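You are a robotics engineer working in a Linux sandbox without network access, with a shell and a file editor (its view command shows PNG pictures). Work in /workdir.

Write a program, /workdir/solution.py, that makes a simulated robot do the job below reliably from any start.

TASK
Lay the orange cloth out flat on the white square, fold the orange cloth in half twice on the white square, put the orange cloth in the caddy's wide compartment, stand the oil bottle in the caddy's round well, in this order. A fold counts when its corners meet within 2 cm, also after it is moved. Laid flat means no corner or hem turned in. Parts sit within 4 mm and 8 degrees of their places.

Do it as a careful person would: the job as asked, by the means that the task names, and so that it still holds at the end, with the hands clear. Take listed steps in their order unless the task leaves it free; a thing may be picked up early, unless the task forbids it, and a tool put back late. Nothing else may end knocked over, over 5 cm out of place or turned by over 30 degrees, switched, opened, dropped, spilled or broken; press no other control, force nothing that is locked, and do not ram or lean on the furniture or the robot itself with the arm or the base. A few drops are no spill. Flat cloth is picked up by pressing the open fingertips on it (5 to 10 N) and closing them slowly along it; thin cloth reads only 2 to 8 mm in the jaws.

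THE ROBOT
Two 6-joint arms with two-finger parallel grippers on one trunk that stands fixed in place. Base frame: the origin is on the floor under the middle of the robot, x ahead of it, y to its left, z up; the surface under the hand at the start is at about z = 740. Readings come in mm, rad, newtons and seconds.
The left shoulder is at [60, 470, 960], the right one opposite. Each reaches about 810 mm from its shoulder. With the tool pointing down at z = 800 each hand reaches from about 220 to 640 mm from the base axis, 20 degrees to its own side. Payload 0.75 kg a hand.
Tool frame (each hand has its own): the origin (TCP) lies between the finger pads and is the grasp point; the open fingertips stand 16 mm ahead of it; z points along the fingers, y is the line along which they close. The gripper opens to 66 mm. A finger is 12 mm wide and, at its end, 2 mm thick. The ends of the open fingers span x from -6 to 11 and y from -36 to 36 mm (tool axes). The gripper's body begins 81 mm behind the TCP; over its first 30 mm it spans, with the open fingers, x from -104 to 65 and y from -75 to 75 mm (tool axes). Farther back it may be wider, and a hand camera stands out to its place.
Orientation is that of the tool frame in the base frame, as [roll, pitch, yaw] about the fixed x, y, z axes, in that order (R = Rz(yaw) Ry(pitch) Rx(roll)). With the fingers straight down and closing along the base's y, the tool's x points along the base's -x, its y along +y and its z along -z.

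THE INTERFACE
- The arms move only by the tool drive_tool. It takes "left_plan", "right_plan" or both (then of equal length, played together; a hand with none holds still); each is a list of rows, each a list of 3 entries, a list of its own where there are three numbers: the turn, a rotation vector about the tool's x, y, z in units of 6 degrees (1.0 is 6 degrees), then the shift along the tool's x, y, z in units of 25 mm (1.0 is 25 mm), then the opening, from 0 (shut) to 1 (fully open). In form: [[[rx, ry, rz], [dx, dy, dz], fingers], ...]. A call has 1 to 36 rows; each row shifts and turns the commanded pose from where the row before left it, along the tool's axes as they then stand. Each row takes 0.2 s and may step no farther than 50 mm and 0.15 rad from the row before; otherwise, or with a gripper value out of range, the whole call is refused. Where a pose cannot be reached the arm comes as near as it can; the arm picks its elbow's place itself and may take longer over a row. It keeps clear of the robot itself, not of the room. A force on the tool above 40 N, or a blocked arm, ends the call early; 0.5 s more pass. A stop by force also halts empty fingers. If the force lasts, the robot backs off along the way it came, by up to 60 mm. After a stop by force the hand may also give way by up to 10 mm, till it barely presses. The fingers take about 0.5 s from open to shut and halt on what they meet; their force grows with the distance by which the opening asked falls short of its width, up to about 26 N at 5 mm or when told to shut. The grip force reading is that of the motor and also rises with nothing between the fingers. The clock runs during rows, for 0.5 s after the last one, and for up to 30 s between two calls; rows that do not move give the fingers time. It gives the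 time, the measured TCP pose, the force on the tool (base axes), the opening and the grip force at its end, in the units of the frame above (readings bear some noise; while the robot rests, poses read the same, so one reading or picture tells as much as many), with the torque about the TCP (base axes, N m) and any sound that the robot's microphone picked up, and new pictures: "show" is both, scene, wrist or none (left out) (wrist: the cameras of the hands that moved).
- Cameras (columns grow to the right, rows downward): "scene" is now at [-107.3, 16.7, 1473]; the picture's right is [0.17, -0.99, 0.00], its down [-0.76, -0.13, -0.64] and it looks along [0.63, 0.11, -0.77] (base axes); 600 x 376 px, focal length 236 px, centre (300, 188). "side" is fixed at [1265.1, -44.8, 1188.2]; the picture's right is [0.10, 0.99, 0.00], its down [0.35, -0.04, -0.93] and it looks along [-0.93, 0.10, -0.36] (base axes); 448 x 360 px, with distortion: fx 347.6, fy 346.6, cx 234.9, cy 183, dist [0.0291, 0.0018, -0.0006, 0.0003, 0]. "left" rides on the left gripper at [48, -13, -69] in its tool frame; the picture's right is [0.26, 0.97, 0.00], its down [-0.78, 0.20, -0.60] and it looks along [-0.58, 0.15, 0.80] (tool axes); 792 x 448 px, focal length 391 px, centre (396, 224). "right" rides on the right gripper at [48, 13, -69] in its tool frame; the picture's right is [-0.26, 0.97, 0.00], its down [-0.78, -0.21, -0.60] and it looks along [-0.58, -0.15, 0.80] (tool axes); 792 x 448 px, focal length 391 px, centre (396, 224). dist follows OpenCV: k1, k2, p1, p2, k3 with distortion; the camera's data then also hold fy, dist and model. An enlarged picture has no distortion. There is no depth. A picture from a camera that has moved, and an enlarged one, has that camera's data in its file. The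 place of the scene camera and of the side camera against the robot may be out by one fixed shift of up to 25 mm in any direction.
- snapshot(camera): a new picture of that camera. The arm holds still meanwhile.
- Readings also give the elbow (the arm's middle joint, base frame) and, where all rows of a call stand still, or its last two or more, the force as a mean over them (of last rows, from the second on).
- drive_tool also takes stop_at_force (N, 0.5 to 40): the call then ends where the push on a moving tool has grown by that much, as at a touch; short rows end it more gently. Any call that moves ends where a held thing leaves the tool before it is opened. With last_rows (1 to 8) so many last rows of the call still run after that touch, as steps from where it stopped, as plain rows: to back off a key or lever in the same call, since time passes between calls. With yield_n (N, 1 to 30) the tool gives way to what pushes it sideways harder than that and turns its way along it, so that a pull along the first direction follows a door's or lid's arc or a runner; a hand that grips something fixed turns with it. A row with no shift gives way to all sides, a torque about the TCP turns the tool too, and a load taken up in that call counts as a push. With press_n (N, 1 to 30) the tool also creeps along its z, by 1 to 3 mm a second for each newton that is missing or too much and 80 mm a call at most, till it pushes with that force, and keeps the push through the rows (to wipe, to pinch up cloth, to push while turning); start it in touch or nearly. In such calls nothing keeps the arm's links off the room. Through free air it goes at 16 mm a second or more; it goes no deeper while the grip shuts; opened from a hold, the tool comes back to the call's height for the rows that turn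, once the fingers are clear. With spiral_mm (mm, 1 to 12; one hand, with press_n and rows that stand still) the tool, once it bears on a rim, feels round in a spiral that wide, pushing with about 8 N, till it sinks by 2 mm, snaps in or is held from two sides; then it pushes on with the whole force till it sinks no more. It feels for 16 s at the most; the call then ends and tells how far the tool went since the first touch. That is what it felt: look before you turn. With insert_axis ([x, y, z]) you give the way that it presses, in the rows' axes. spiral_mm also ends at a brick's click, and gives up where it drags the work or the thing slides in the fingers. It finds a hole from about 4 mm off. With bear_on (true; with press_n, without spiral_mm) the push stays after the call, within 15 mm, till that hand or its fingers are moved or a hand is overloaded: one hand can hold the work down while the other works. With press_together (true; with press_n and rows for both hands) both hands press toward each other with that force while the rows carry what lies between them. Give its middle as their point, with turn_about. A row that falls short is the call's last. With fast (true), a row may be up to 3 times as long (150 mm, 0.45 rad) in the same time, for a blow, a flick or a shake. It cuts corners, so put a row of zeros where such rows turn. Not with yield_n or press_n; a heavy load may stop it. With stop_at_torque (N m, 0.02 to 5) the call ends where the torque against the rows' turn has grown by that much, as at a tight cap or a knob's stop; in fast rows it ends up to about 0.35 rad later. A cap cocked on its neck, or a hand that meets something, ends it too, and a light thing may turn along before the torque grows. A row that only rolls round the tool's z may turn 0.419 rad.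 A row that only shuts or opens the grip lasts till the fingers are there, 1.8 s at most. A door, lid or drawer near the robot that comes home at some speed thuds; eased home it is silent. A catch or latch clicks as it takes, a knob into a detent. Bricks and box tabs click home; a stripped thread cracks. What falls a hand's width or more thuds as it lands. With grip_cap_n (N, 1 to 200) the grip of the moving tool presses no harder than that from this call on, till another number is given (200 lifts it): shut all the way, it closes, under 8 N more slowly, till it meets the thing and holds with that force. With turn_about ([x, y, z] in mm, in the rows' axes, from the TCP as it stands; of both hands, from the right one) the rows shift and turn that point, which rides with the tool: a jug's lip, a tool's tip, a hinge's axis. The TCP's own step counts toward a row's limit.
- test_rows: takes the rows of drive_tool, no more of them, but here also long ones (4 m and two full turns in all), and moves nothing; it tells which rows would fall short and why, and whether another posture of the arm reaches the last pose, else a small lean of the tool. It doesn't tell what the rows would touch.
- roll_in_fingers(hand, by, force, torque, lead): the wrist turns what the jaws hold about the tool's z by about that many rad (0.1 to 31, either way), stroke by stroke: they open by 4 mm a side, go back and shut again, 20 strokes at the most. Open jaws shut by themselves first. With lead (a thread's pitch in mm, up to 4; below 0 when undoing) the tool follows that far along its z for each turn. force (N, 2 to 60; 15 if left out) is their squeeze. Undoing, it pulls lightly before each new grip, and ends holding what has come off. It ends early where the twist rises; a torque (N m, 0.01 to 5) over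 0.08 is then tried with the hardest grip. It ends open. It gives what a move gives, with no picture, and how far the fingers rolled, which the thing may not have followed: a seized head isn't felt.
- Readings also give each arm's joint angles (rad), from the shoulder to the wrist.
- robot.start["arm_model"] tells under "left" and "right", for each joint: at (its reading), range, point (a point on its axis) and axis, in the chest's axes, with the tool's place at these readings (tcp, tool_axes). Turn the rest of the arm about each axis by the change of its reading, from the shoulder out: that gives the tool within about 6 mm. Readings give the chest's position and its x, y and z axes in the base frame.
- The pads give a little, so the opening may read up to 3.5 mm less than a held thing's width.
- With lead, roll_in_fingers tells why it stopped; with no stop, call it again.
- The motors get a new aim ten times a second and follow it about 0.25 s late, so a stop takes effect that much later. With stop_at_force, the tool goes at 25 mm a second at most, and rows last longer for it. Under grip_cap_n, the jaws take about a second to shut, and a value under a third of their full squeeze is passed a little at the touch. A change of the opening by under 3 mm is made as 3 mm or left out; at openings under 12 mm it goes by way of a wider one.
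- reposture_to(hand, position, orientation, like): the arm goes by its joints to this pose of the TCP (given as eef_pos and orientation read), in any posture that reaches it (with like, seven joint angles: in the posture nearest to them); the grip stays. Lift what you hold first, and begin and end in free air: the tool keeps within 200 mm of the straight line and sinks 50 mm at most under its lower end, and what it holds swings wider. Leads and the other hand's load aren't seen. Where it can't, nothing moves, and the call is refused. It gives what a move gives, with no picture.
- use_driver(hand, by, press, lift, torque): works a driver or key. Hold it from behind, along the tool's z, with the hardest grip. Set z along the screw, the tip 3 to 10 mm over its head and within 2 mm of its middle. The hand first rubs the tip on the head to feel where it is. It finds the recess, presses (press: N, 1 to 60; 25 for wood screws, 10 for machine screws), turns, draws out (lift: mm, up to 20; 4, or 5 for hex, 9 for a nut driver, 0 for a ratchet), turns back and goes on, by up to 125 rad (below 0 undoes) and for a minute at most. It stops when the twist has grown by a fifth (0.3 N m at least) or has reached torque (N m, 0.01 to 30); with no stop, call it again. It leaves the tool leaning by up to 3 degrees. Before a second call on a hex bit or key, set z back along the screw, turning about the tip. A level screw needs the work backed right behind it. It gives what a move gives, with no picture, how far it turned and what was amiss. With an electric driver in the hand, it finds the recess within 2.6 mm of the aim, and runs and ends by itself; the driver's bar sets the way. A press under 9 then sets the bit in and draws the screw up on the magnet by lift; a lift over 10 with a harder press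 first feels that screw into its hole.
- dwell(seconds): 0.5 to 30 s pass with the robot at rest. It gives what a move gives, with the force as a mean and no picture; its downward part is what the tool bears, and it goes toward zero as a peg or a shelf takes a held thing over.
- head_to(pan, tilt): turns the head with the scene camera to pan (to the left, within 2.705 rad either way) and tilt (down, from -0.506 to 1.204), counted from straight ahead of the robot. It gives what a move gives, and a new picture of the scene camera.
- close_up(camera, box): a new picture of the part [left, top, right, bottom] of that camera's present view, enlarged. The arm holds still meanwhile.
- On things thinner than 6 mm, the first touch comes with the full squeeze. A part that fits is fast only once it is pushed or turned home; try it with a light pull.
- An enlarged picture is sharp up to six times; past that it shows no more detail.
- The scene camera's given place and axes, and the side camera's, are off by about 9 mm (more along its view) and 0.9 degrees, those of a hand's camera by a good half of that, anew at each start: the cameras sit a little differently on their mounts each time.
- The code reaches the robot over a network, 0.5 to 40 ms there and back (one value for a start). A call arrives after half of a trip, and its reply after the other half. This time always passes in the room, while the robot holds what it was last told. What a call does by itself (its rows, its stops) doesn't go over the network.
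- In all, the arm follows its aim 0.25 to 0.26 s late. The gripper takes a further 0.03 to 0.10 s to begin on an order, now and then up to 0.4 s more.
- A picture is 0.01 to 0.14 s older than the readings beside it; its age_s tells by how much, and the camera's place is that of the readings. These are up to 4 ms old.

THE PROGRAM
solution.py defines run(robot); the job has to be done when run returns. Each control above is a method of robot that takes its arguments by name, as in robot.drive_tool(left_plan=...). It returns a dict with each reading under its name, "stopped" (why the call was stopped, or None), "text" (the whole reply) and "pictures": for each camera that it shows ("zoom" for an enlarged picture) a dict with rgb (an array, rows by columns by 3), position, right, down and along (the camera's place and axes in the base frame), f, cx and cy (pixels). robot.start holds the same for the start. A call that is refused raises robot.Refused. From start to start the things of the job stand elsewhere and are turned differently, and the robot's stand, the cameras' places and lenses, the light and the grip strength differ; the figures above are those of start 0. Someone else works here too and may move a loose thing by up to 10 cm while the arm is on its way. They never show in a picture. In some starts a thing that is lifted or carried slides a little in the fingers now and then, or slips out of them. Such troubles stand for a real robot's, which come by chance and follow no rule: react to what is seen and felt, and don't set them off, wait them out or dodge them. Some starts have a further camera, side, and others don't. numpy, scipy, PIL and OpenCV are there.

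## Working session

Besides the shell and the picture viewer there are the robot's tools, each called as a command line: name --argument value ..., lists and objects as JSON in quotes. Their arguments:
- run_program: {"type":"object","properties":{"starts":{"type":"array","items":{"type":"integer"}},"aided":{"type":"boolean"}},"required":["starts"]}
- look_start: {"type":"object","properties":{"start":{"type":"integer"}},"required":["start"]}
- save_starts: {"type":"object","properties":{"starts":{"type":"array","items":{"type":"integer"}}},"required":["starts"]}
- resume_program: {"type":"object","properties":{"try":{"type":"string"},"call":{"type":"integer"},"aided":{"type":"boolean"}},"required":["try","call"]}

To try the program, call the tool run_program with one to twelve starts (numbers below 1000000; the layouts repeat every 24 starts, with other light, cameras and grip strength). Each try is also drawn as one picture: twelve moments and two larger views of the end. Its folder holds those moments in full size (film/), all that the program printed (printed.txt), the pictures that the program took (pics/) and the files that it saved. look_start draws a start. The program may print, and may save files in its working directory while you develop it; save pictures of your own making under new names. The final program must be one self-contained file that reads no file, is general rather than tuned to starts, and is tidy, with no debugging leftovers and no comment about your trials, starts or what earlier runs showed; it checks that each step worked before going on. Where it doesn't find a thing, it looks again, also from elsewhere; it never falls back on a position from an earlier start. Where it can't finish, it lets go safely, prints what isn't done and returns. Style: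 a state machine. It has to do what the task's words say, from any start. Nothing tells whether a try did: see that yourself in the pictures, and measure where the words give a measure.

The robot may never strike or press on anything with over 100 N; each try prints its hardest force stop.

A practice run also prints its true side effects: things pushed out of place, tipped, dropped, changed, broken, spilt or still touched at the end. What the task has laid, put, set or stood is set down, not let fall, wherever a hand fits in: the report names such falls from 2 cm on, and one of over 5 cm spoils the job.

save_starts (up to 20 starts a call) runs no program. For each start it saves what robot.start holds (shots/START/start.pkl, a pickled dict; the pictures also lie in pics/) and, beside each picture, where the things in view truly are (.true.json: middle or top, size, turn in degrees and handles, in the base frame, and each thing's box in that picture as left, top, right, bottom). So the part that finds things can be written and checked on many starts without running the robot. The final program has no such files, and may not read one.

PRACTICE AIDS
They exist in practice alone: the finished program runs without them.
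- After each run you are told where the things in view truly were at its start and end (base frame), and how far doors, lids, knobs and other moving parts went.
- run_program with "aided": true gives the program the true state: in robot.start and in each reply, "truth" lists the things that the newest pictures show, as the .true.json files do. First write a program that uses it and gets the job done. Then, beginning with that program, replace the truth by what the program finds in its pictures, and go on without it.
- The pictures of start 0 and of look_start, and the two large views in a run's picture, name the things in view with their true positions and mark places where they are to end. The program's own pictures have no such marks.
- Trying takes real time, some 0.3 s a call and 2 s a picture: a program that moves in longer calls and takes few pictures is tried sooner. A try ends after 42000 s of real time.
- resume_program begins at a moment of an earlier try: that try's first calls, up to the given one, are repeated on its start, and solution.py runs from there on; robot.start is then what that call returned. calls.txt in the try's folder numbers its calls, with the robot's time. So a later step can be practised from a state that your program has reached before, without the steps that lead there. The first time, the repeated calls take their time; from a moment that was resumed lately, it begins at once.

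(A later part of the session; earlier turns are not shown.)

```bash
cd /workdir; cat src/cloth.py src/job_bottle.py src/things.py
```

```text
# ---------------------------------------------------------------- the cloth's outline

def fitted_line(points):
    direction, point = cv2.fitLine(points.astype(np.float32), cv2.DIST_HUBER, 2, 0.01, 0.01).reshape(2, 2).astype(float)
    return point, direction


def crossing(first, second, least=0.5):
    """Where two lines (point, direction) cross, or None if they are nearly parallel."""
    (p, a), (q, b) = first, second
    return p + a * cross2(q - p, b) / cross2(a, b) if abs(cross2(a, b)) > least else None


class Outline:
    """The cloth's silhouette on the table, counter-clockwise in steps of 2 mm, with its tips."""

    STEP = 2.0

    def __init__(self, points):
        if np.sum(cross2(points, np.roll(points, -1, 0))) < 0:
            points = points[::-1]
        closed = np.vstack([points, points[:1]])
        run = np.concatenate([[0], np.cumsum(np.linalg.norm(np.diff(closed, axis=0), axis=1))])
        marks = np.arange(0, run[-1], self.STEP)
        self.points = np.column_stack([np.interp(marks, run, closed[:, k]) for k in (0, 1)])
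        self.contour = self.points.astype(np.float32)
        moments = cv2.moments(self.contour)
        self.area = moments["m00"]
        self.middle = np.array([moments["m10"], moments["m01"]]) / max(self.area, 1.0)
        self.tips = self.find_tips()

    def depth(self, point):
        """How far inside the outline a point lies."""
        return cv2.pointPolygonTest(self.contour, (float(point[0]), float(point[1])), True)

    def edge_from(self, index, way):
        """A point on the edge that leaves this place, the edge's direction and how far it runs straight."""
        ahead = self.points[(index + way * np.arange(min(170, len(self.points) // 2))) % len(self.points)]
        run = 10
        while run < len(ahead) - 1:
            chord = unit(ahead[run + 1] - ahead[2])
            if np.abs(cross2(ahead[2:run + 1] - ahead[2], chord)).max() > 2.5 + 0.02 * run:
                break
            run += 1
        part = ahead[3:int(np.clip(0.7 * run, 10, 25))]
        direction = np.linalg.svd(part - part.mean(0))[2][0]
        return part.mean(0), direction * np.sign(direction @ (part[-1] - part[0])), run * self.STEP

    def find_tips(self):
        if len(self.points) < 60:
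            return []
        before, after = self.points - np.roll(self.points, 8, 0), np.roll(self.points, -8, 0) - self.points
        bend = np.arctan2(cross2(before, after), np.sum(before * after, 1))
        bend = ndimage.gaussian_filter1d(bend, 1.0, mode="wrap")
        tips = []
        for index in np.flatnonzero((bend == ndimage.maximum_filter1d(bend, 13, mode="wrap")) & (bend > 0.4)):
            (p, a, run_a), (q, b, run_b) = self.edge_from(index, 1), self.edge_from(index, -1)
            angle = np.arctan2(cross2(a, b), a @ b) % (2 * np.pi)
            place = self.points[index]
            if 0.3 < angle < 2.6:
                meeting = p + a * cross2(q - p, b) / cross2(a, b)
                place = place + (meeting - place) * min(1.0, 4.0 / (norm(meeting - place) + 1e-9))
                tips.append(Tip(place, turned(a, angle / 2), angle, (run_a, run_b), norm(meeting - self.points[index])))
        return tips

    def corner_near(self, place):
        """Where the edges beside a corner would meet if nothing were turned in."""
        index = int(np.argmin(np.linalg.norm(self.points - place, axis=1)))
        corner = crossing(*(fitted_line(self.points[(index + way * np.arange(15, 45)) % len(self.points)]) for way in (1, -1)))
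        return corner if corner is not None and norm(corner - place) < 25 else place

    def cut_at(self, corner, inward):
        """How deep a corner is cut off: by the gap to where it should be, and by how blunt it is."""
        near = self.points[np.linalg.norm(self.points - corner, axis=1) < 90] - corner
        if len(near) < 5:
            return 90.0, 90.0
        along, across = near @ inward, cross2(inward, near)
        return along.min(), np.ptp(across[along < along.min() + 7]) / 2 - 6

    def farthest(self, scores):
        """The tip at the point with the highest score, or a blunt stand-in for one."""
        place = self.points[np.argmax(scores)]
        near = [tip for tip in self.tips if norm(tip.place - place) < 14]
        return max(near, key=lambda tip: tip.cornerness) if near else Tip(place, unit(self.middle - place))


class Sheet:
    """An outline taken as four-sided. Corners run near right, far right, far left, near left."""

    def __init__(self, outline):
        points = outline.points
        box = cv2.boxPoints(cv2.minAreaRect(outline.contour))
        yaw = wrapped(bearing(box[1] - box[0]), np.pi / 2)
        scores = [points @ heading(yaw + (k - 1.5) * np.pi / 2) for k in range(4)]
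        self.tips = [outline.farthest(score) for score in scores]
        ends = [int(np.argmax(score)) for score in scores]
        lines, self.waviness = [], []
        for first, last in zip(ends, ends[1:] + ends[:1]):
            side = np.roll(points, -first, 0)[:max((last - first) % len(points), 6)]
            side = side[len(side) // 6:-(len(side) // 6)]
            lines.append(fitted_line(side))
            self.waviness.append(float(np.abs(cross2(side - lines[-1][0], lines[-1][1])).max()))
        frame = [crossing(line, before) for line, before in zip(lines, lines[-1:] + lines[:-1])]
        frame = np.array([points[end] if corner is None else corner for corner, end in zip(frame, ends)])
        self.fill = outline.area / max(cv2.contourArea(frame.astype(np.float32)), 1.0)
        self.corners = np.array([outline.corner_near(corner) for corner in frame])
        edges = np.roll(self.corners, -1, 0) - self.corners
        self.sides = np.linalg.norm(edges, axis=1)
        self.inward = [unit(unit(ahead) - unit(behind)) for ahead, behind in zip(edges, np.roll(edges, 1, 0))]
        self.gaps, bluntness = np.array([outline.cut_at(*pair) for pair in zip(self.corners, self.inward)]).T
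        self.cuts = np.maximum(bluntness, self.gaps - 3.5)
        self.middle = self.corners.mean(0)
        self.yaw = bearing(edges[0] - edges[2] + turned(edges[1] - edges[3], -np.pi / 2))


class Tip:
    """A convex bend of the outline."""

    def __init__(self, place, inward, angle=2.4, runs=(0, 0), bluntness=10.0):
        self.place, self.inward, self.angle = place, inward, angle
        # Where a fold crosses a hem the outline is obtuse, so a sharper tip is likely one of the cloth's corners.
        self.cornerness = float(np.interp(np.degrees(angle), [20, 45, 80, 96, 110], [0.5, 0.75, 1.0, 1.0, 0.05])
                                * np.interp(min(runs), [20, 45], [0.6, 1.0])
                                * np.interp(bluntness * np.sin(angle / 2), [3, 10], [1.0, 0.5]))


def corner_odds(view, outline, tip):
    """The log odds that a tip of crumpled cloth is a corner: it is sharp, sticks out and lies too flat to cast a shadow.

    Tips on the far side are often just the crests of folds.
    """
    light = np.log(view.rgb[..., 0] + 6)
    beside = np.array([tip.place + run * turned(tip.inward, way * tip.angle / 2) + 3.5 * turned(tip.inward, way * (tip.angle + np.pi) / 2)
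                       for run in range(2, 26, 2) for way in (1, -1)])
    close, clear = (sample(light, view.project(raised(points, TABLE)))
                    for points in (beside, beside + 1.2 * (beside - tip.place - 10 * tip.inward)))
    shadow = np.clip(np.median(clear) - np.percentile(close, 20), 0.0, 0.6)
    prominence = norm(tip.place - outline.middle) / np.linalg.norm(outline.points - outline.middle, axis=1).max()
    return (1.75 * prominence + tip.inward @ [1.6, -1.0] - 5.7 * max(tip.angle - 1.66, 0.0)
            + 0.57 * outline.depth(tip.place) - 3.2 * shadow)


def orange_outline(view, square, z=TABLE + 1.5, left_limit=SQUARE / 2 + 28):
    """The largest orange patch on the table to the right of the caddy, or None."""
    rgb = cv2.GaussianBlur(view.rgb, (0, 0), 0.7)
    pixels = np.stack(np.indices(rgb.shape[:2])[::-1], -1)
    offset = view.on_plane(pixels, z) - square
    table = (offset[..., 0] > -TABLE_FRONT - 12) & (offset[..., 0] < 380) & (offset[..., 1] > -TABLE_RIGHT - 5) & (offset[..., 1] < left_limit)
    logs = np.log(rgb + 6)
    red, yellow, light = logs[..., 0] - logs[..., 1], logs[..., 0] - logs[..., 2], logs[..., 0]
    from_square = np.abs(offset).max(-1) - SQUARE / 2
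    bare = table & (from_square > 10) & view.clear_of_stand(pixels)
    if bare.sum() < 500:
        return None
    bare &= np.abs(yellow - np.percentile(yellow[bare], 35)) < 0.12
    red, yellow, light = (value - np.median(value[bare]) for value in (red, yellow, light))
    orange = np.maximum(red / 0.075, yellow / 0.26)
    core = table & (orange > 1.3) & (light > -0.3)
    if core.sum() < 100:
        return None
    shadow = np.interp(-light, [0.15, 0.5, 1.0], [0.0, 1.8, 4.0])
    level = np.median(orange[core])
    mask = table & (orange > np.where(from_square < -2, 0.12 * level - 0.3 + 0.5 * shadow, min(1.0, 0.38 * level) + shadow))
    mask = cv2.morphologyEx(mask.astype(np.uint8), cv2.MORPH_CLOSE, np.ones((3, 3)))
    labels, count = ndimage.label(cv2.morphologyEx(mask, cv2.MORPH_OPEN, np.ones((2, 2)), anchor=(0, 0)))
    if not count:
        return None
    patch = labels == 1 + np.argmax(np.bincount(labels[core], minlength=count + 1)[1:])
    patch = (ndimage.binary_dilation(patch, iterations=2) & (mask > 0)).astype(np.uint8)
    patch = cv2.morphologyEx(patch, cv2.MORPH_CLOSE, cv2.getStructuringElement(cv2.MORPH_ELLIPSE, (13, 13)))
    contour = max(cv2.findContours(patch, cv2.RETR_EXTERNAL, cv2.CHAIN_APPROX_NONE)[0], key=len)
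    points = view.on_plane(ndimage.gaussian_filter1d(contour[:, 0].astype(float), 1.0, axis=0, mode="wrap"), z)
    if len(points) < 60:
        return None
    outline = Outline(points)
    return outline if outline.area > 0.08 * CLOTH ** 2 else None

    # ------------------------------------------------------------ states that stand the bottle in the well

    def look_down(self, place, back, z, tilt):
        """The left hand's picture from just above a place."""
        yaw = radial("left", place)
        spot, tip = place - back * heading(yaw), self.arms.aim("left")[0]
        height = max(z, TABLE + BOTTLE_HEIGHT + 45)
        self.arms.move({"left": [(raised(tip, max(tip[2], height)),),
                                 (raised(spot, height), attitude(yaw, tilt), FULL_OPEN), (raised(spot, z),)]})
        self.arms.rest(["left"], show="wrist")
        return self.eyes.wrist("left")

    def see_bottle(self, view):
        """The bottle's foot, wherever it stands upright; or None."""
        for floor, around, reach in ((TABLE, self.square + [40, 480], 220), (CADDY_TOP, self.well, 110)):
            place = find_bottle(view, around, reach, floor)
            if place is not None:
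                return raised(place, floor)
        return None

    def take_bottle(self):
        self.step_aside()
        view = self.see_caddy()
        foot = self.see_bottle(view) if self.well is not None else None
        if not self.spend("bottle", 8):
            return None
        if foot is None:
            return self.look_elsewhere(self.take_bottle)
        yaw = radial("left", self.well)
        stance = level_attitude("left", raised(self.well + 12 * heading(yaw), 870), yaw)
        tilt = max(0.18, stance[1] if stance else 0.6)
        well = find_well(self.look_down(self.well, 38, CADDY_TOP + 78, tilt), self.well, 25)
        if well is None:
            return self.take_bottle
        place = find_bottle(self.look_down(foot[:2], 12, foot[2] + BOTTLE_HEIGHT + 34, tilt), foot[:2], 40, foot[2], False)
        if place is None:
            return self.take_bottle
        outward = raised(heading(radial("left", place)), 0.0)
        grip = raised(place, foot[2] + 60) + 2 * outward
        self.arms.move({"left": [(grip + 45 * UP - 8 * outward,), (grip,), (None, None, 46.0), (None, None, 0.0), (None,)]},
                       speed=120)
        tip, axes = self.arms.pose("left")
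        self.grip = BottleGrip(axes.T @ (raised(place, foot[2]) - tip) * [1, 0, 1], tilt, well - self.well)
        return self.carry_bottle if self.holds_bottle() else self.leave_bottle

    def holds_bottle(self):
        return abs(self.arms.width("left") - BOTTLE + 2) < 4

    def move_bottle(self, feet, speed):
        """Takes the held bottle's foot through (place, lean) pairs. True if it is still in the jaws."""
        path = [self.grip.pose(foot, lean) for foot, lean in feet]
        return self.arms.move({"left": path}, speed=speed, through_slips=False) and self.holds_bottle()

    def carry_bottle(self):
        """Low round the caddy to the side of the well, then up and over it."""
        foot = self.grip.foot(*self.arms.pose("left"))
        local = turned(foot[:2] - self.well, -self.caddy_yaw)
        low = max(foot[2], TABLE) + 14
        side = self.well + turned([-10.0, np.sign(local[1]) * (COMPARTMENT[1] / 2 + 55)], self.caddy_yaw)
        if abs(local[1]) < COMPARTMENT[1] / 2 + 25:
            side = foot[:2]
        if not self.move_bottle([(raised(foot, low), 0.0), (raised(side, low), 0.0)], 55):
            return self.leave_bottle
        before = self.well
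        self.see_caddy()
        if self.well is None or norm(self.well - before) < 2.5:
            self.well = before
        over = raised(self.well + self.grip.well_error, CADDY_TOP + 18)
        if not self.move_bottle([(raised(side, over[2]), 0.0), (over, 0.0)], 55):
            return self.leave_bottle
        return self.insert_bottle

    def insert_bottle(self):
        """The leaning bottle dips its edge into the well, which centres it; then it is righted and lowered."""
        rim = raised(self.well + self.grip.well_error, CADDY_TOP)
        outward = raised(heading(radial("left", rim)), 0.0)

        def dipped(lean, depth, beyond):
            return rim + beyond * outward + (BOTTLE / 2 * np.sin(lean) - depth) * UP, lean

        if not self.move_bottle([dipped(0.3, -6.0, 3.0)], 60):
            return self.leave_bottle
        rim = rim - np.clip(self.arms.miss("left"), -3, 3)
        self.move_bottle([dipped(0.3, 5.0, 2.0), dipped(0.3, 7.0, -1.0)], 20)
        self.move_bottle([dipped(lean, depth, -2.0) for lean, depth in ((0.24, 7.5), (0.18, 8.0), (0.12, 9.0), (0.06, 10.0))]
                         + [dipped(0.0, 11.0, 0.0)], 20)
        if self.arms.miss("left")[2] < 6:
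            self.move_bottle([dipped(0.0, CADDY_TOP - CADDY_FLOOR + 1.0, 0.0)], 35)
        if self.holds_bottle() and self.grip.foot(*self.arms.pose("left"))[2] > CADDY_TOP - 12 and self.spend("insertion", 4):
            self.move_bottle([dipped(0.0, -14.0, 0.0)], 60)
            self.grip.well_error = self.grip.well_error + turned([2.5, 0.0], 2.4 * self.spent["insertion"])
            return self.insert_bottle
        return self.leave_bottle

    def leave_bottle(self):
        """Sets down what is still held where it is, opens the hand and lifts it clear."""
        arms = self.arms
        if arms.width("left") > 15 and self.grip.foot(*arms.pose("left"))[2] > CADDY_FLOOR + 4:
            arms.move({"left": [(raised(arms.aim("left")[0], TABLE + 56),)]}, speed=25, stop_at_force=12)
        tip, axes = arms.pose("left")
        arms.move({"left": [(tip, axes), (None, None, 48.0), (None, None, FULL_OPEN), (None,)]})
        arms.move({"left": [(tip - 45 * axes[:, 2],), (raised(tip - 45 * axes[:, 2], tip[2] + 110),)]}, speed=120)
        return self.check_bottle

    def check_bottle(self):
        """The cap has to stand over the well, at the height of a bottle on the well's floor."""
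        self.step_aside()
        view = self.eyes.scene(raised(rectangle(self.well + [50, 0], (330, 300)), CADDY_TOP))
        self.done[3] = find_bottle(view, self.well, 12, CADDY_FLOOR, False) is not None
        return None if self.done[3] else self.take_bottle


# ---------------------------------------------------------------- the caddy and the bottle

def arc(radius, z, middle, width, count=16):
    angles = middle + np.linspace(-width / 2, width / 2, count, endpoint=width < 6)
    return raised(radius * heading(angles).T, z)


def edge_contrast(view, image, edge, places, gap):
    """For each place, how much higher the image is inside each point of edge(gap) than outside it."""
    inner, outer = (sample(image, view.project(raised(places, 0.0)[..., None, :] + edge(d))) for d in (-gap, gap))
    return inner - outer


def best_place(score, around, reach):
    """The place within reach where score(places, gap) peaks, searched ever finer, and its score."""
    peak = 0.0
    for step, gap in ((2.5, 3.0), (0.7, 1.6), (0.2, 0.9)):
        marks = np.arange(-reach, reach + step / 2, step)
        places = around + np.stack(np.meshgrid(marks, marks), -1).reshape(-1, 2)
        scores = score(places, gap)
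        around, reach, peak = places[np.argmax(scores)], 2 * step, max(peak, scores.max())
    return around, peak


def find_well(view, around, reach):
    """The middle of the well's rim: a round hole, darker than the wood all round it."""
    rgb = cv2.GaussianBlur(view.rgb, (0, 0), 0.8)
    dark = -np.log(rgb[..., 1] + 10)

    def score(places, gap):
        contrast = edge_contrast(view, dark, lambda d: arc(WELL / 2 + d, CADDY_TOP, 0.0, 2 * np.pi, 24), places, gap)
        return np.clip(contrast, -0.5, 0.5).mean(1) if gap > 2 else np.clip(contrast, -0.5, 0.9).mean(1)

    place, peak = best_place(score, around, reach)
    return place if peak > 0.33 else None


def caddy_yaw(view, well):
    """The heading from the compartment to the well, from the compartment's rim."""
    light = np.log(cv2.GaussianBlur(view.rgb[..., 1], (0, 0), 0.8) + 10)
    along = np.linspace(-0.45, 0.45, 30)

    def contrast(yaw):
        total = 0.0
        for middle, outward in (((COMPARTMENT[0] / 2, 0), (1, 0)), ((0, COMPARTMENT[1] / 2), (0, 1)),
                                ((0, -COMPARTMENT[1] / 2), (0, -1))):
            edge = np.add(middle, along[:, None] * turned(outward, np.pi / 2) * COMPARTMENT) - [WELL_TO_COMPARTMENT, 0]
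            inner, outer = (sample(light, view.project(raised(well + turned(edge + d * np.array(outward), yaw), CADDY_TOP)))
                            for d in (-2.5, 2.5))
            total += np.clip(outer - inner, -0.3, 0.3).mean()
        return total

    yaws = np.arange(-0.8, 0.8, 0.01)
    return float(yaws[np.argmax(ndimage.uniform_filter1d([contrast(yaw) for yaw in yaws], 3))])


def find_bottle(view, around, reach, foot=TABLE, with_body=True):
    """Where the bottle stands, from the outlines of its grey cap and its brown body."""
    rgb = cv2.GaussianBlur(view.rgb, (0, 0), 0.8)
    colour = rgb[..., 0] - rgb[..., 2]
    grey = np.interp(colour / max(np.percentile(colour, 75), 10.0), [0.15, 0.6], [1.0, 0.0])
    brown = np.interp(warmth(rgb), [0.35, 0.6], [0.0, 1.0])
    away = bearing(around - view.position[:2])

    def cap(d):
        return np.vstack([arc(CAP / 2 + d, foot + BOTTLE_HEIGHT, away, np.pi),
                          arc(CAP / 2 + d, foot + BOTTLE_HEIGHT - CAP_HEIGHT, away + np.pi, np.pi)])

    def body(d):
        return np.vstack([arc(BOTTLE / 2 + d, foot + height, away, np.pi, 2) for height in (4, 10, 16, 22, 28, 80)])

    def score(places, gap):
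        fit = edge_contrast(view, grey, cap, places, gap).mean(1)
        return np.sqrt(np.maximum(fit, 0) * np.maximum(edge_contrast(view, brown, body, places, gap).mean(1), 0)) if with_body else fit

    place, peak = best_place(score, around, reach)
    return place if peak > 0.45 else None
```

```bash
cd /workdir; cat src/vision.py; cat src/exp_common.py src/e4.py src/r28.py
```

```text
# ---------------------------------------------------------------- pictures

class View:
    """A picture with the place and axes of its camera."""

    def __init__(self, picture):
        self.rgb = np.asarray(picture["rgb"], np.float32)
        self.position = np.array(picture["position"], float)
        u, _, vt = np.linalg.svd(np.column_stack([picture[k] for k in ("right", "down", "along")]))
        self.axes = u @ vt
        self.f = float(picture["f"])
        self.centre = np.array([picture["cx"], picture["cy"]], float) - 0.5
        self.size = np.array(self.rgb.shape[1::-1])

    def placed(self, position, axes):
        other = copy.copy(self)
        other.position, other.axes = position, axes
        return other

    def project(self, points):
        local = (np.asarray(points, float) - self.position) @ self.axes
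        return self.centre + self.f * local[..., :2] / np.maximum(local[..., 2:], 1.0)

    def rays(self, pixels):
        flat = (np.asarray(pixels, float) - self.centre) / self.f
        return np.concatenate([flat, np.ones_like(flat[..., :1])], -1) @ self.axes.T

    def on_plane(self, pixels, z):
        rays = self.rays(pixels)
        return self.position[:2] + rays[..., :2] * (z - self.position[2]) / np.minimum(rays[..., 2:], -1e-3)

    def inside(self, pixels, margin=0):
        return np.all((pixels >= margin) & (pixels <= self.size - 1 - margin), -1)

    def clear_of_stand(self, pixels):
        return self.on_plane(pixels, STAND_TOP)[..., 0] > STAND_FRONT

    def region(self, corners):
        """The pixels that a flat convex outline covers."""
        corners = np.asarray(corners, float)
        rim = np.concatenate([np.linspace(a, b, 20) for a, b in zip(corners, np.roll(corners, -1, 0))])
        rim = rim[(rim - self.position) @ self.axes[:, 2] > 20]
        mask = np.zeros(self.rgb.shape[:2], np.uint8)
        if len(rim) > 2:
            cv2.fillConvexPoly(mask, cv2.convexHull(np.round(self.project(rim)).astype(np.int32)), 1)
        return mask > 0


def sample(image, pixels):
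    pixels = np.asarray(pixels, float)
    return ndimage.map_coordinates(image, [pixels[..., 1], pixels[..., 0]], order=1, mode="nearest")


def warmth(rgb):
    return (rgb[..., 0] - rgb[..., 2]) / (rgb[..., 0] + rgb[..., 2] + 6.0)


def square_rim(view, middle, slack=90.0, z=TABLE):
    """Pixels on the border between the white square and the wood."""
    rgb = cv2.GaussianBlur(view.rgb, (0, 0), 1.0)
    warm, blue = warmth(rgb), rgb[..., 2]
    core = view.region(raised(rectangle(middle, SQUARE - 120), z))
    if core.sum() < 200:
        return np.zeros((0, 2))
    level = np.percentile(blue[core], 85)
    white = np.median(warm[core & (blue > 0.8 * level)])
    around = view.region(raised(rectangle(middle, SQUARE + 250), z)) & (warm > white + 0.05) & (blue > 0.3 * level)
    if around.sum() < 200:
        return np.zeros((0, 2))
    wood = np.median(warm[around])
    pale = (warm < (white + wood) / 2) & (blue > 0.45 * level)
    labels, count = ndimage.label(cv2.morphologyEx(pale.astype(np.uint8), cv2.MORPH_OPEN, np.ones((5, 5))))
    mask = labels == 1 + np.argmax(np.bincount(labels[core], minlength=count + 2)[1:])
    outlines, _ = cv2.findContours(mask.astype(np.uint8), cv2.RETR_EXTERNAL, cv2.CHAIN_APPROX_NONE)
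    if not outlines:
        return np.zeros((0, 2))
    pixels = max(outlines, key=len)[::4, 0].astype(float)
    near_rim = np.abs(np.abs(view.on_plane(pixels, z) - middle[:2]).max(1) - SQUARE / 2) < slack
    pixels = pixels[view.inside(pixels, 8) & near_rim & view.clear_of_stand(pixels)]
    soft = cv2.GaussianBlur(mask.astype(np.float32), (0, 0), 3.0)
    outward = -np.stack([sample(np.gradient(soft, axis=a), pixels) for a in (1, 0)], -1)
    outward /= np.linalg.norm(outward, axis=1, keepdims=True) + 1e-9
    steps = np.linspace(-4, 4, 33)
    profile = sample(blue, pixels[:, None] + steps[:, None] * outward[:, None])
    share = (profile - profile[:, -1:]) / np.maximum(profile[:, :1] - profile[:, -1:], 1.0)
    edge = pixels + outward * (np.clip(share, 0, 1).mean(1, keepdims=True) - 0.5) * 8.25
    beyond = sample(warm, pixels + 6 * outward)
    good = (np.abs(beyond - wood) < 0.6 * (wood - white)) & (profile[:, -1] > 0.3 * profile[:, 0])
    return edge[good & (profile[:, -1] < 0.92 * profile[:, 0])]


def rim_misfit(view, pixels, middle, yaw, z=TABLE):
    """How many pixels each rim point lies off the nearest side of the square."""
    local = turned(view.on_plane(pixels, z) - middle[:2], -yaw)
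    side = np.argmax(np.stack([-local[:, 1], local[:, 0], local[:, 1], -local[:, 0]]), 0)
    corners = raised(rectangle(middle, SQUARE, yaw), z) - view.position
    normals = np.cross(corners, np.roll(corners, -1, 0))
    normals /= np.linalg.norm((normals @ view.axes)[:, :2], axis=1, keepdims=True)
    return view.f * np.sum(view.rays(pixels) * normals[side], 1)


def rough_square(view):
    """The middle of the square from its far and side edges (the robot may hide the near one), or None."""
    step = 5.0
    grid = np.stack(np.meshgrid(np.arange(150, 950, step), np.arange(-500, 500, step), indexing="ij"), -1)
    pixels = view.project(raised(grid, TABLE))
    blue = np.log(sample(view.rgb[..., 2], pixels) + 10)
    half, contrasts = SQUARE / 2 / step, []
    for size, outward in (((4, 56), (1, 0)), ((56, 4), (0, 1)), ((56, 4), (0, -1))):
        band = ndimage.uniform_filter(blue, size, mode="nearest")
        inner, outer = (ndimage.shift(band, -np.multiply(outward, half + d), order=0, mode="nearest") for d in (-3, 3))
        contrasts.append(np.minimum(inner - outer, 0.8))
    score = np.min(contrasts, 0) + 0.2 * np.mean(contrasts, 0)
    best = np.unravel_index(np.argmax(score), score.shape)
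    return grid[best] if np.min(contrasts, 0)[best] > 0.06 else None


def finger_corners(views):
    """The pixels of the open fingertips' top corners, from what stays dark in all of a hand's pictures."""
    grey = np.max([view.rgb.mean(2) for view in views], 0)
    rows, columns = np.indices(grey.shape)
    corners = []
    for expected in views[0].project(FINGER_CORNERS):
        window = np.hypot(columns - expected[0], rows - expected[1]) < 85
        dark = window & (grey < 0.45 * np.percentile(grey[window], 80))
        labels, count = ndimage.label(cv2.morphologyEx(dark.astype(np.uint8), cv2.MORPH_OPEN, np.ones((3, 3))))
        if not count:
            return None
        pixels = np.argwhere(labels == 1 + np.argmax(np.bincount(labels.ravel())[1:]))[:, ::-1]
        height = pixels @ unit((0.5 * np.sign(views[0].centre[0] - expected[0]), -1))
        corners.append(pixels[height > height.max() - 1.5].mean(0))
        if norm(corners[-1] - expected) > 75:
            return None
    return np.array(corners)


def robust_fit(misfit, spread, start=None, scales=(20.0, 3.0, 0.7)):
    """Least squares that shrugs off stray points; spread is how far each unknown is expected to stray."""
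    x = np.zeros(len(spread)) if start is None else start
    for scale in scales:
        def residuals(x):
            off = misfit(x)
            return np.concatenate([np.sign(off) * scale * np.sqrt(np.log1p((off / scale) ** 2)), x / spread])
        x = optimize.least_squares(residuals, x, x_scale=spread, method="lm", max_nfev=25 * len(x), ftol=1e-4).x
    return x


class Eyes:
    """Takes pictures and gives them the true places of their cameras."""

    CAMERA_SPREAD = np.array([12.0, 12.0, 16.0, 0.015, 0.015, 0.015])
    ARM_SPREAD = np.array([0.02, 0.008, 0.008, 0.06, 0.03, 0.05, 5.0, 5.0, 5.0, 0.01, 0.01, 0.01])

    def __init__(self, robot, arms):
        self.robot, self.arms = robot, arms
        self.whole = None
        self.mount = {hand: np.zeros(6) for hand in HANDS}

    def turn_head(self, pan, tilt):
        self.arms.last = self.robot.head_to(pan=pan, tilt=tilt)
        self.whole = View(self.arms.last["pictures"]["scene"])

    def scene(self, points):
        """A close-up of the scene camera that takes in these points."""
        pixels = self.whole.project(points)
        low = np.clip(np.floor(pixels.min(0)), 0, self.whole.size - 20)
        high = np.clip(np.ceil(pixels.max(0)), low + 20, self.whole.size)
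        reply = self.robot.close_up(camera="scene", box=[int(v) for v in (*low, *high)])
        return View(reply["pictures"]["zoom"]).placed(self.whole.position, self.whole.axes)

    def raw_wrist(self, hand):
        """The hand's picture of the last call, with the camera's place in the tool frame and the read pose."""
        view = View(self.arms.last["pictures"][hand])
        tip, axes = self.arms.reading(hand)
        local = view.placed(axes.T @ (view.position - tip), axes.T @ view.axes)
        return local, (tip, axes), joint_lines(hand, tip, axes)

    @staticmethod
    def mounted(local, mount):
        return local.placed(local.position + mount[:3], spin(mount[3:]) @ local.axes)

    def true_wrist(self, shot, errors):
        local, pose, lines = shot
        local = self.mounted(local, errors[6:])
        tip, axes = displaced(lines, errors[:6], *pose)
        return local.placed(tip + axes @ local.position, axes @ local.axes)

    def wrist(self, hand):
        return self.true_wrist(self.raw_wrist(hand), np.concatenate([self.arms.offsets[hand], self.mount[hand]]))

    def calibrate(self, middle, scene, shots):
        """Fits the square's place, the joints' offsets and the cameras' mounts to the square's rim.

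        Gives the square's middle, or None if the pictures don't agree.
        """
        fingers = {hand: finger_corners([shot[0] for shot in shots[hand]]) for hand in HANDS}
        spread = np.concatenate([[100.0, 100.0, 0.1], self.CAMERA_SPREAD, self.ARM_SPREAD, self.ARM_SPREAD])

        def unpack(x):
            errors = dict(zip(HANDS, (x[9:21], x[21:33])))
            views = [scene.placed(scene.position + x[3:6], spin(x[6:9]) @ scene.axes)]
            views += [self.true_wrist(shot, errors[hand]) for hand in HANDS for shot in shots[hand]]
            return middle + x[:2], x[2], errors, views

        def misfit(x):
            centre, yaw, errors, views = unpack(x)
            parts = [rim_misfit(view, rim, centre, yaw) * (2.0 if view is views[0] else 0.4)
                     for view, rim in zip(views, rims)]
            for hand in HANDS:
                if fingers[hand] is not None:
                    seen = self.mounted(shots[hand][0][0], errors[hand][6:]).project(FINGER_CORNERS)
                    parts.append(np.repeat((seen - fingers[hand]).ravel() * 0.15, 16))
            return np.concatenate(parts)

        x = np.zeros(len(spread))
        for slack, scales in ((90.0, (20.0, 3.0)), (25.0, (3.0, 0.7))):
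            centre, _, _, views = unpack(x)
            rims = [square_rim(view, centre, slack) for view in views]
            x = robust_fit(misfit, spread, x, scales)
        centre, yaw, errors, views = unpack(x)
        fits = [len(rim) > 40 and np.median(np.abs(rim_misfit(view, rim, centre, yaw))) < 2.0
                for view, rim in zip(views, rims)]
        good = [sum(fits[1:1 + len(shots["left"])]), sum(fits[1 + len(shots["left"]):])]
        if not fits[0] or min(good) < 3:
            return None
        self.whole = self.whole.placed(views[0].position, views[0].axes)
        for hand in HANDS:
            self.arms.offsets[hand], self.mount[hand] = errors[hand][:6], errors[hand][6:]
        return centre

import time, pickle, builtins
_LOG = open('log.txt', 'w')
def print(*a):
    builtins.print(*a, file=_LOG, flush=True)
T0 = time.time()
np.set_printoptions(precision=1, suppress=True, linewidth=200)
def log(A, tag):
    s = f"{tag:10s} t={A.last['time_s']:.1f} real={time.time()-T0:.0f}"
    for h in HANDS:
        s += f" | {h[0]} aim{A.aim[h][0]} got{A.read(h)[0]} F{A.force(h)} w{A.width(h)}"
    print(s)
def truth(r, name='orange cloth'):
    for t in r.get('truth') or []:
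        if t['name'] == name: return t
def proj(c, P):
    d = np.asarray(P, float) - c['position']
    return np.stack([c['cx'] + c['f'] * (d @ c['right']) / (d @ c['along']), c['cy'] + c['f'] * (d @ c['down']) / (d @ c['along'])], -1)
def zoom(robot, name, cam, P, r):
    uv = proj(cam, P); k = cam['f'] * r / ((np.asarray(P) - cam['position']) @ cam['along'])
    H, W = cam['rgb'].shape[:2]
    rep = robot.close_up(camera=name, box=[int(max(0, uv[0] - k)), int(max(0, uv[1] - k)), int(min(W, uv[0] + k)), int(min(H, uv[1] + k))])
    t = truth(rep)
    if t: print('   cloth', t.get('own_corners'), t.get('lies_open'), t.get('top_z'), {k: v for k, v in t.items() if k not in ('own_corners','lies_open','top_z','name','corners')})
    return rep

import inspect
def chain(n=2):
    names = [f.function for f in inspect.stack(0)[2:9] if f.function not in ('move', 'play', 'rest', 'step', 'run', '<dictcomp>', 'wrapped_put')]
    return '<'.join(names[:n])
class Dev(Job):
    n = 0; tag = ''; overshoot = 1.; shy = 2.; t = None; dS = np.zeros(2)
    def __init__(self, robot):
        super().__init__(robot); A = self.arms; H = self.handler; play = A.play; put = H.put_down
        def logged(tracks, **k):
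            ok = play(tracks, **k); who = chain()
            if not who.startswith(('park', 'shots', 'step_aside', 'let_go')) or not ok:
                print(f"  {who:24s}{'' if ok else ' CUT'} t={A.last['time_s']:.1f}" + ''.join(f" | {h[0]} {A.pose(h)[0]} lag{A.miss(h)} F{np.round(A.last[h + '_contact_force']).astype(int)} w{A.width(h)}" for h in tracks))
            return ok
        def wrapped_put(*a, **k):
            self.hang(); return put(*a, **k)
        pinch = H.pinch
        def logged_pinch(ps, **k):
            C = TC(self) if self.t else None
            print('  PINCH', [(p.hand[0], p.middle.round().tolist(), 'yaw %.2f tilt %.2f askew %.2f op %d' % (p.yaw, p.tilt, p.askew, p.opening), C is not None and int(np.linalg.norm(C[:, :2] - (p.middle - p.line * (p.opening / 2 - 2)), axis=1).min())) for p in ps])
            return pinch(ps, **k)
        A.play, H.put_down, H.pinch = logged, wrapped_put, logged_pinch
    def hang(self):
        A = self.arms; hs = [h for h in HANDS if h in self.handler.held]
        if not hs: return
        P = np.mean([A.pose(h)[0] for h in hs], 0); z = P[2]
        v = self.eyes.scene(np.vstack([raised(rectangle(P, (240, 380)), TABLE), raised(rectangle(P, (60, 380)), z + 30)]))
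        self.t = truth(self.robot.seen); self.keep('hang', v, None, self.t)
        if self.t: print('   hand->corners', {h: np.linalg.norm(TC(self) - A.pose(h)[0], axis=1).round().astype(int).tolist() for h in hs})
    def see_cloth(self):
        o = super().see_cloth(); self.t = truth(self.robot.seen)
        self.keep(self.tag, self.view, o, self.t)
        if o is not None and (o.area > .7 * 9e4 or self.tag.startswith('check')):
            s = Sheet(o); print('   sheet sides', s.sides, 'fill %.3f' % s.fill, 'gaps', s.gaps, 'cuts', s.cuts, 'wav', np.array(s.waviness), 'yaw %.2f' % s.yaw, 'mid', s.middle - self.square)
        if self.t and self.tag.startswith('check'): self.spread()
        return o
    def spread(self):
        C = TC(self); print('   SPREAD', self.tag, sorted(int(norm(C[i] - C[j])) for i in range(4) for j in range(i)))
    def look_caddy(self):
        M = self.well - WELL_TO_COMPARTMENT * heading(self.caddy_yaw)
        v = self.eyes.scene(raised(rectangle(M, (280, 300)), 760)); self.t = truth(self.robot.seen); self.keep('stowed', v, None, self.t); self.spread()
    def keep(self, tag, v, o, t):
        self.n += 1
        print('LOOK', self.n, tag, 'area %.2f' % (o.area / 9e4) if o else None, t and np.array(t['own_corners']).astype(int).tolist(), t and (t['lies_open'], t['top_z']), 'real %d' % (time.time() - T0))
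        pickle.dump(dict(rgb=v.rgb.astype(np.uint8), position=v.position, right=v.axes[:, 0], down=v.axes[:, 1], along=v.axes[:, 2], f=v.f, cx=v.centre[0] + .5, cy=v.centre[1] + .5, square=self.square, truth=t, hands={h: (*self.arms.pose(h), self.arms.width(h)) for h in HANDS}, dS=self.dS, well=self.well, caddy_yaw=self.caddy_yaw), open(f'v{self.n:02d}_{tag}.pkl', 'wb'))
        im = np.ascontiguousarray(v.rgb.astype(np.uint8)[..., ::-1])
        if o:
            cv2.polylines(im, [v.project(raised(o.points, 741.5)).round().astype(np.int32)], True, (255, 0, 0), 1)
            for p in o.tips:
                u = v.project(raised(p.place, 741.5)).astype(int); cv2.putText(im, '%d/%.1f' % (np.degrees(p.angle), p.cornerness), tuple(u), 0, .4, (0, 90, 0), 1)
        if t:
            for k, c in enumerate(t['own_corners']):
                cv2.circle(im, tuple(v.project(np.array(c) + np.r_[self.dS, 0]).astype(int)), 3, (0, 0, 255), -1)
        cv2.imwrite(f'a{self.n:02d}_{tag}.jpg', im)
    def zoom(self, tag, P, r):
        v = self.eyes.scene(raised(rectangle(P, r), TABLE)); self.keep(tag, v, None, self.t)
    def wrist_view(self, tag, hand):
        self.arms.rest([hand], show='wrist'); self.keep(tag, self.eyes.wrist(hand), None, self.t)

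class Spy:
    def __init__(self, robot):
        self.r = robot; self.start = robot.start; self.Refused = robot.Refused; self.seen = robot.start; self.calls = 0
    def __getattr__(self, name):
        def call(**k):
            r = getattr(self.r, name)(**k); self.calls += 1
            if name == 'close_up' or r.get('pictures'): self.seen = r
            if r.get('stopped') or 'out of reach' in r['text']: print('  STOP', name, r.get('stopped'), [l for l in r['text'].split('\n') if 'out of reach' in l])
            for l in r['text'].split('\n'):
                if 'sound' in l or 'hear' in l or 'microphone' in l: print('  SOUND', l)
            return r
        return call

def begin(robot, cls=Dev):
    J = cls(Spy(robot)); A = J.arms; state = J.find_square
    while state == J.find_square: state = step(J, state)
    S = J.square; t = truth(robot.start, 'white square')
    J.dS = S - np.array(t['top'][:2]) if t else np.zeros(2); print('dS', J.dS)
    print('STATE', dict(square=S.tolist(), dS=J.dS.tolist(), offsets={h: A.offsets[h].round(5).tolist() for h in HANDS}, mount={h: J.eyes.mount[h].round(5).tolist() for h in HANDS}, pos=J.eyes.whole.position.tolist(), axes=J.eyes.whole.axes.tolist()))
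    J.var = int(round(robot.start['left_eef_pos'][0] * 10))
    return J

def TC(J): return np.array(J.t['own_corners']) + np.r_[J.dS, 0]
def step(J, state):
    J.tag = state.__name__; print('##', J.tag, J.arms.last['time_s'], 'call', J.robot.calls); return state()

def restore(robot, st, cls=Dev):
    J = cls(Spy(robot)); A = J.arms
    J.square, J.dS = np.array(st['square']), np.array(st['dS'])
    for h in HANDS:
        A.offsets[h] = np.array(st['offsets'][h]); J.eyes.mount[h] = np.array(st['mount'][h]); A.aims[h] = A.pose(h)
    J.eyes.whole = View(robot.snapshot(camera='scene')['pictures']['scene']).placed(np.array(st['pos']), np.array(st['axes']))
    J.var = 0
    return J
def rel(J, tag):
    if not J.t or not hasattr(J, 'ids'): return
    C = TC(J); print('REL', tag, {n: (C[k] - C[J.ids['Br']]).round().astype(int).tolist() for n, k in J.ids.items() if n != 'Br'}, 'max', int(max(norm(C[i] - C[j]) for i in range(4) for j in range(i))))
class Exp(Dev):
    def fold_once(self):
        C = TC(self); r = np.argsort(C[:, 1])[:2]; l = np.argsort(C[:, 1])[2:]; r = r[np.argsort(C[r, 0])]; l = l[np.argsort(C[l, 0])]
        self.ids = dict(Br=r[0], Tr=r[1], Tl=l[1], Bl=l[0]); return super().fold_once()
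    def spread(self):
        super().spread(); rel(self, self.tag)
    def fold_twice(self):
        self.tag = 'check_half'; return super().fold_twice()
    def check_quarter(self):
        s = super().check_quarter()
        if self.cloth is not None:
            sh = Sheet(self.cloth); self.zoom('quarter_z', sh.middle, (200, 230))
        return s
def run(robot):
    J = begin(robot, Exp); A = J.arms; state = J.survey if getattr(robot, "flat", False) else J.take_tip
    while state and (A.last['time_s'] < 400 or J.done[0]):
        state = step(J, state)
    print('END', state, A.last['time_s'], J.done)
```

```bash
cd /workdir
cat an41.py; ls runs 2>/dev/null | head -3; ls -d */ | head -30; cat mk.sh v.sh src/x2.py src/r26.py src/r30.py
```

```text
from lib import *
import re
rows=[]
for D in sorted(sum((glob.glob(f'runs/{r}_start*/') for r in sys.argv[1:]),[])):
    L=open(D+'log.txt').read().split('\n'); ids=None; half=None
    for l in L:
        m=re.match(r'LOOK \d+ (\w+) .*?(\[\[.*\]\])',l)
        if m: C=np.array(eval(m.group(2)))
        if l.startswith('## fold_once'):
            r=np.argsort(C[:,1])[:2]; q=np.argsort(C[:,1])[2:]; r=r[np.argsort(C[r,0])]; q=q[np.argsort(C[q,0])]; ids=[r[0],r[1],q[1],q[0]]; flat=C
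        if m and ids and m.group(1)=='check_half': half=C
        if m and half is not None and m.group(1)=='check_quarter':
            s=(half[ids[2]]-half[ids[3]])[:2]*[1,-1]; d=(C[ids[2]]-C[ids[3]])[:2]
            rows.append((int(ids[3])%2,D[5:-1],[int(i) for i in ids],'effect',d-s,'strip',s,'z flat',flat[ids[2:],2]-741,'z',C[ids[2:],2]-741,'Bl',(C[ids[3]]-C[ids[0]])[:2],'Blx strip',(half[ids[3]]-half[ids[0]])[0])); half=None
for r in sorted(rows,key=lambda r:r[:2]): print(*r)
003_start0
004_start0
004_start2
__pycache__/
old/
pics/
runs/
shots/
src/
start0/
sur/
#!/bin/sh
# mk.sh RUN_FOLDER src/rN.py : builds a resume program with that run's calibration
cd /workdir; echo "ST = $(grep -m1 STATE runs/$1/log.txt | cut -c7-)" > /tmp/st.py; shift; ./build.sh /tmp/st.py "$@"
v () 
{ 
    echo "OPEN=$1; INSET=$2; OFF=dict(left=$3, right=$4)" > /tmp/v.py;
    ./mk.sh 018_start0 src/x1.py /tmp/v.py src/r27.py
}
def rel(J, tag):
    C = TC(J); s = 'REL %s %s max %d base %s' % (tag, (C[J.ids[1:]] - C[J.ids[0]]).round().astype(int).tolist(), max(norm(a - b) for a in C for b in C), C[J.ids[0]].round()); print(s); builtins.print(s)
def peek(J, tag, P=None, r=(200, 230)):
    v = J.eyes.scene(raised(rectangle(P if P is not None else J.cloth.middle, r), TABLE)); J.t = truth(J.robot.seen) or J.t; J.keep(tag + '_z', v, None, J.t); rel(J, tag)
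def slide(J, hand, a, steps, push=PRESS, z=3., opening=0., yaw=None, speed=25, tag='drag'):
    A, H = J.arms, J.handler; ax = attitude(*level_attitude(hand, raised(a, TABLE), radial(hand, a) if yaw is None else yaw)); s = raised(a, touch_height(ax) + z)
    A.move({hand: [(s + 70 * UP, ax, opening), (s + 30 * UP,), (s + 12 * UP,)]})
    A.play({hand: [(s + h * UP, ax, opening, p) for h, p in ((4., 0.), (.5, 0.), (0., push))]}); s[2] = A.pose(hand)[0][2] - .5; peek(J, tag + 'down')
    for d in steps:
        s = s + raised(d, 0); A.move({hand: [(s,)]}, speed, push); peek(J, tag)
    A.move({hand: [(s + 50 * UP,)]}, speed=110)
def rel(J, tag):
    """corners relative to the bottom one, named by layer"""
    C = TC(J); print('REL', tag, {n: (C[k] - C[J.ids['Br']]).round().astype(int).tolist() for n, k in J.ids.items() if n != 'Br'}, 'max', int(max(norm(C[i] - C[j]) for i in range(4) for j in range(i))))
def name_corners(J):
    C = TC(J); r = np.argsort(C[:, 1])[:2]; l = np.argsort(C[:, 1])[2:]; r = r[np.argsort(C[r, 2])]; l = l[np.argsort(C[l, 2])]
    J.ids = dict(Br=r[0], Tr=r[1], Tl=l[1], Bl=l[0])
def peek(J, tag, P, r=130):
    side_view(J, tag, P, r); J.t = truth(J.robot.seen) or J.t; rel(J, tag)
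class Exp(Dev):
    skew = 0.
    def fold_twice(self):
        A, H = self.arms, self.handler; print('STRIP', self.robot.calls, self.spine_end.tolist(), self.inset)
        self.tag = 'check_half'; self.park(['right']); self.see_cloth(); name_corners(self); sheet = Sheet(self.cloth)
        F = raised(sheet.corners[1:3].mean(0) + [0, -40], 760); peek(self, 'strip', F, 190)
        start = A.pose('left')[0][:2]; along = unit(self.spine_end - start)
        edge = crossing((start, along), (sheet.corners[0], unit(sheet.corners[1] - sheet.corners[0])))
        target = edge + turned([self.overshoot - self.inset, -self.shy], bearing(along))
        along = unit(target - start); across = turned(along, np.pi / 2); pivot = (start + target) / 2 - 17 * across
        yaw = wrapped(bearing(A.aim("left")[1][:2, 1]) - np.pi / 2)
        def mirrored(angle, height, share=1.0):
            normal = turned(along, angle)
            return (raised(start + 2 * share * normal * ((pivot - start) @ normal), TABLE + height), attitude(yaw - share * (np.pi - 2 * angle)))
        peel = [mirrored(np.pi / 4, height, share) for share, height in ((0.15, 35.0), (0.5, 75.0), (1.0, 40.0))]
        circle = [mirrored(np.pi / 4 * left, np.interp(left, [0.0, 0.15, 0.7, 1.0], [12.0, 35.0, 35.0, 40.0])) for left in np.linspace(1, 0, 9)[1:]]
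        A.move({'left': peel}, speed=110); peek(self, 'peel', F + [0, 60, 0], 190)
        A.move({'left': circle[:3]}, speed=110); peek(self, 'c3', F + [0, 40, 0], 190)
        A.move({'left': circle[3:6]}, speed=110); peek(self, 'c6', F)
        A.move({'left': circle[6:]}, speed=110); peek(self, 'c8', F); print('FANNED', self.robot.calls)
        H.let_go(['left'], sweep=-22 * across, floor=TABLE + 4); peek(self, 'free', F)
        self.tag = 'check_quarter'; self.park(['left'], wide=False); self.see_cloth(); sh = Sheet(self.cloth); self.zoom('quarter_z', sh.middle, (200, 230)); print('QUARTER', self.robot.calls)
        # tip the fold's far part over to the right
        P = sh.corners[2] + [-45, 0]; ax = attitude(-0.0)
        A.move({'left': [(raised(P + [0, 12], 800), attitude(-np.pi / 2), 60.), (raised(P + [0, 8], 764),)]}); peek(self, 'over', F)
        A.move({'left': [(raised(P + [0, -3], 753),)]}, speed=30); peek(self, 'push1', F)
        A.move({'left': [(raised(P + [0, -10], 745),)]}, speed=30); peek(self, 'push2', F)
        A.move({'left': [(raised(P + [0, -10], 800),)]}, speed=100); peek(self, 'after', F)
        self.park(['left'], wide=False); self.see_cloth(); self.zoom('quarter_z', sh.middle, (200, 230))
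def run(robot):
    J = restore(robot, ST, Exp); A = J.arms
    J.tag = 'survey'; J.see_cloth(); s = step(J, J.fold_once)
    if s == J.fold_twice: step(J, s)
def run(robot):
    global PRESS
    J = restore(robot, ST); A, H = J.arms, J.handler; J.ids = [3, 0, 1, 2]
    if A.width('left') < 10:
        H.held['left'] = None; H.let_go(['left'], sweep=(-22., 0.))
    J.park(['right']); J.park(['left'], wide=False); print('FREE', J.robot.calls)
    J.tag = 'half'; J.see_cloth(); rel(J, 'start'); c = Sheet(J.cloth).corners
    near, far = c[[0, 3]].mean(0), c[[1, 2]].mean(0); along = unit(c[2] - c[1]); P = near + SHARE * (far - near)
    p = Pinch('left', P - OPEN / 2 * along, along, OPEN, True); PRESS = PUSH
    H.pinch([p]); side_view(J, 'shut', raised(P, 760), 170); peek(J, 'shut', r=(230, 380)); t = A.aim('left')[0]
    A.move({'left': [(raised(t, TABLE + 70),)]}, speed=120); side_view(J, 'up70', raised(P, 790), 170)
    A.move({'left': [(raised(t, TABLE + 160),)]}, speed=120); side_view(J, 'up160', raised(P, 820), 170); peek(J, 'hang', r=(400, 380))
    way = raised(along, 0); A.move({'left': [(raised(t - 100 * way, TABLE + 150),)]}, speed=120)
    A.move({'left': [(raised(t + (g - 100) * way, TABLE + h),) for g, h in H.trail(120., 220.)]}, speed=150); side_view(J, 'laid', raised(P + 60 * along, 760), 170)
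    H.let_go(['left'], sweep=22 * along); J.step_aside(); J.see_cloth(); peek(J, 'free'); side_view(J, 'free', raised(J.cloth.middle, 760), 130); builtins.print('calls', J.robot.calls)
```

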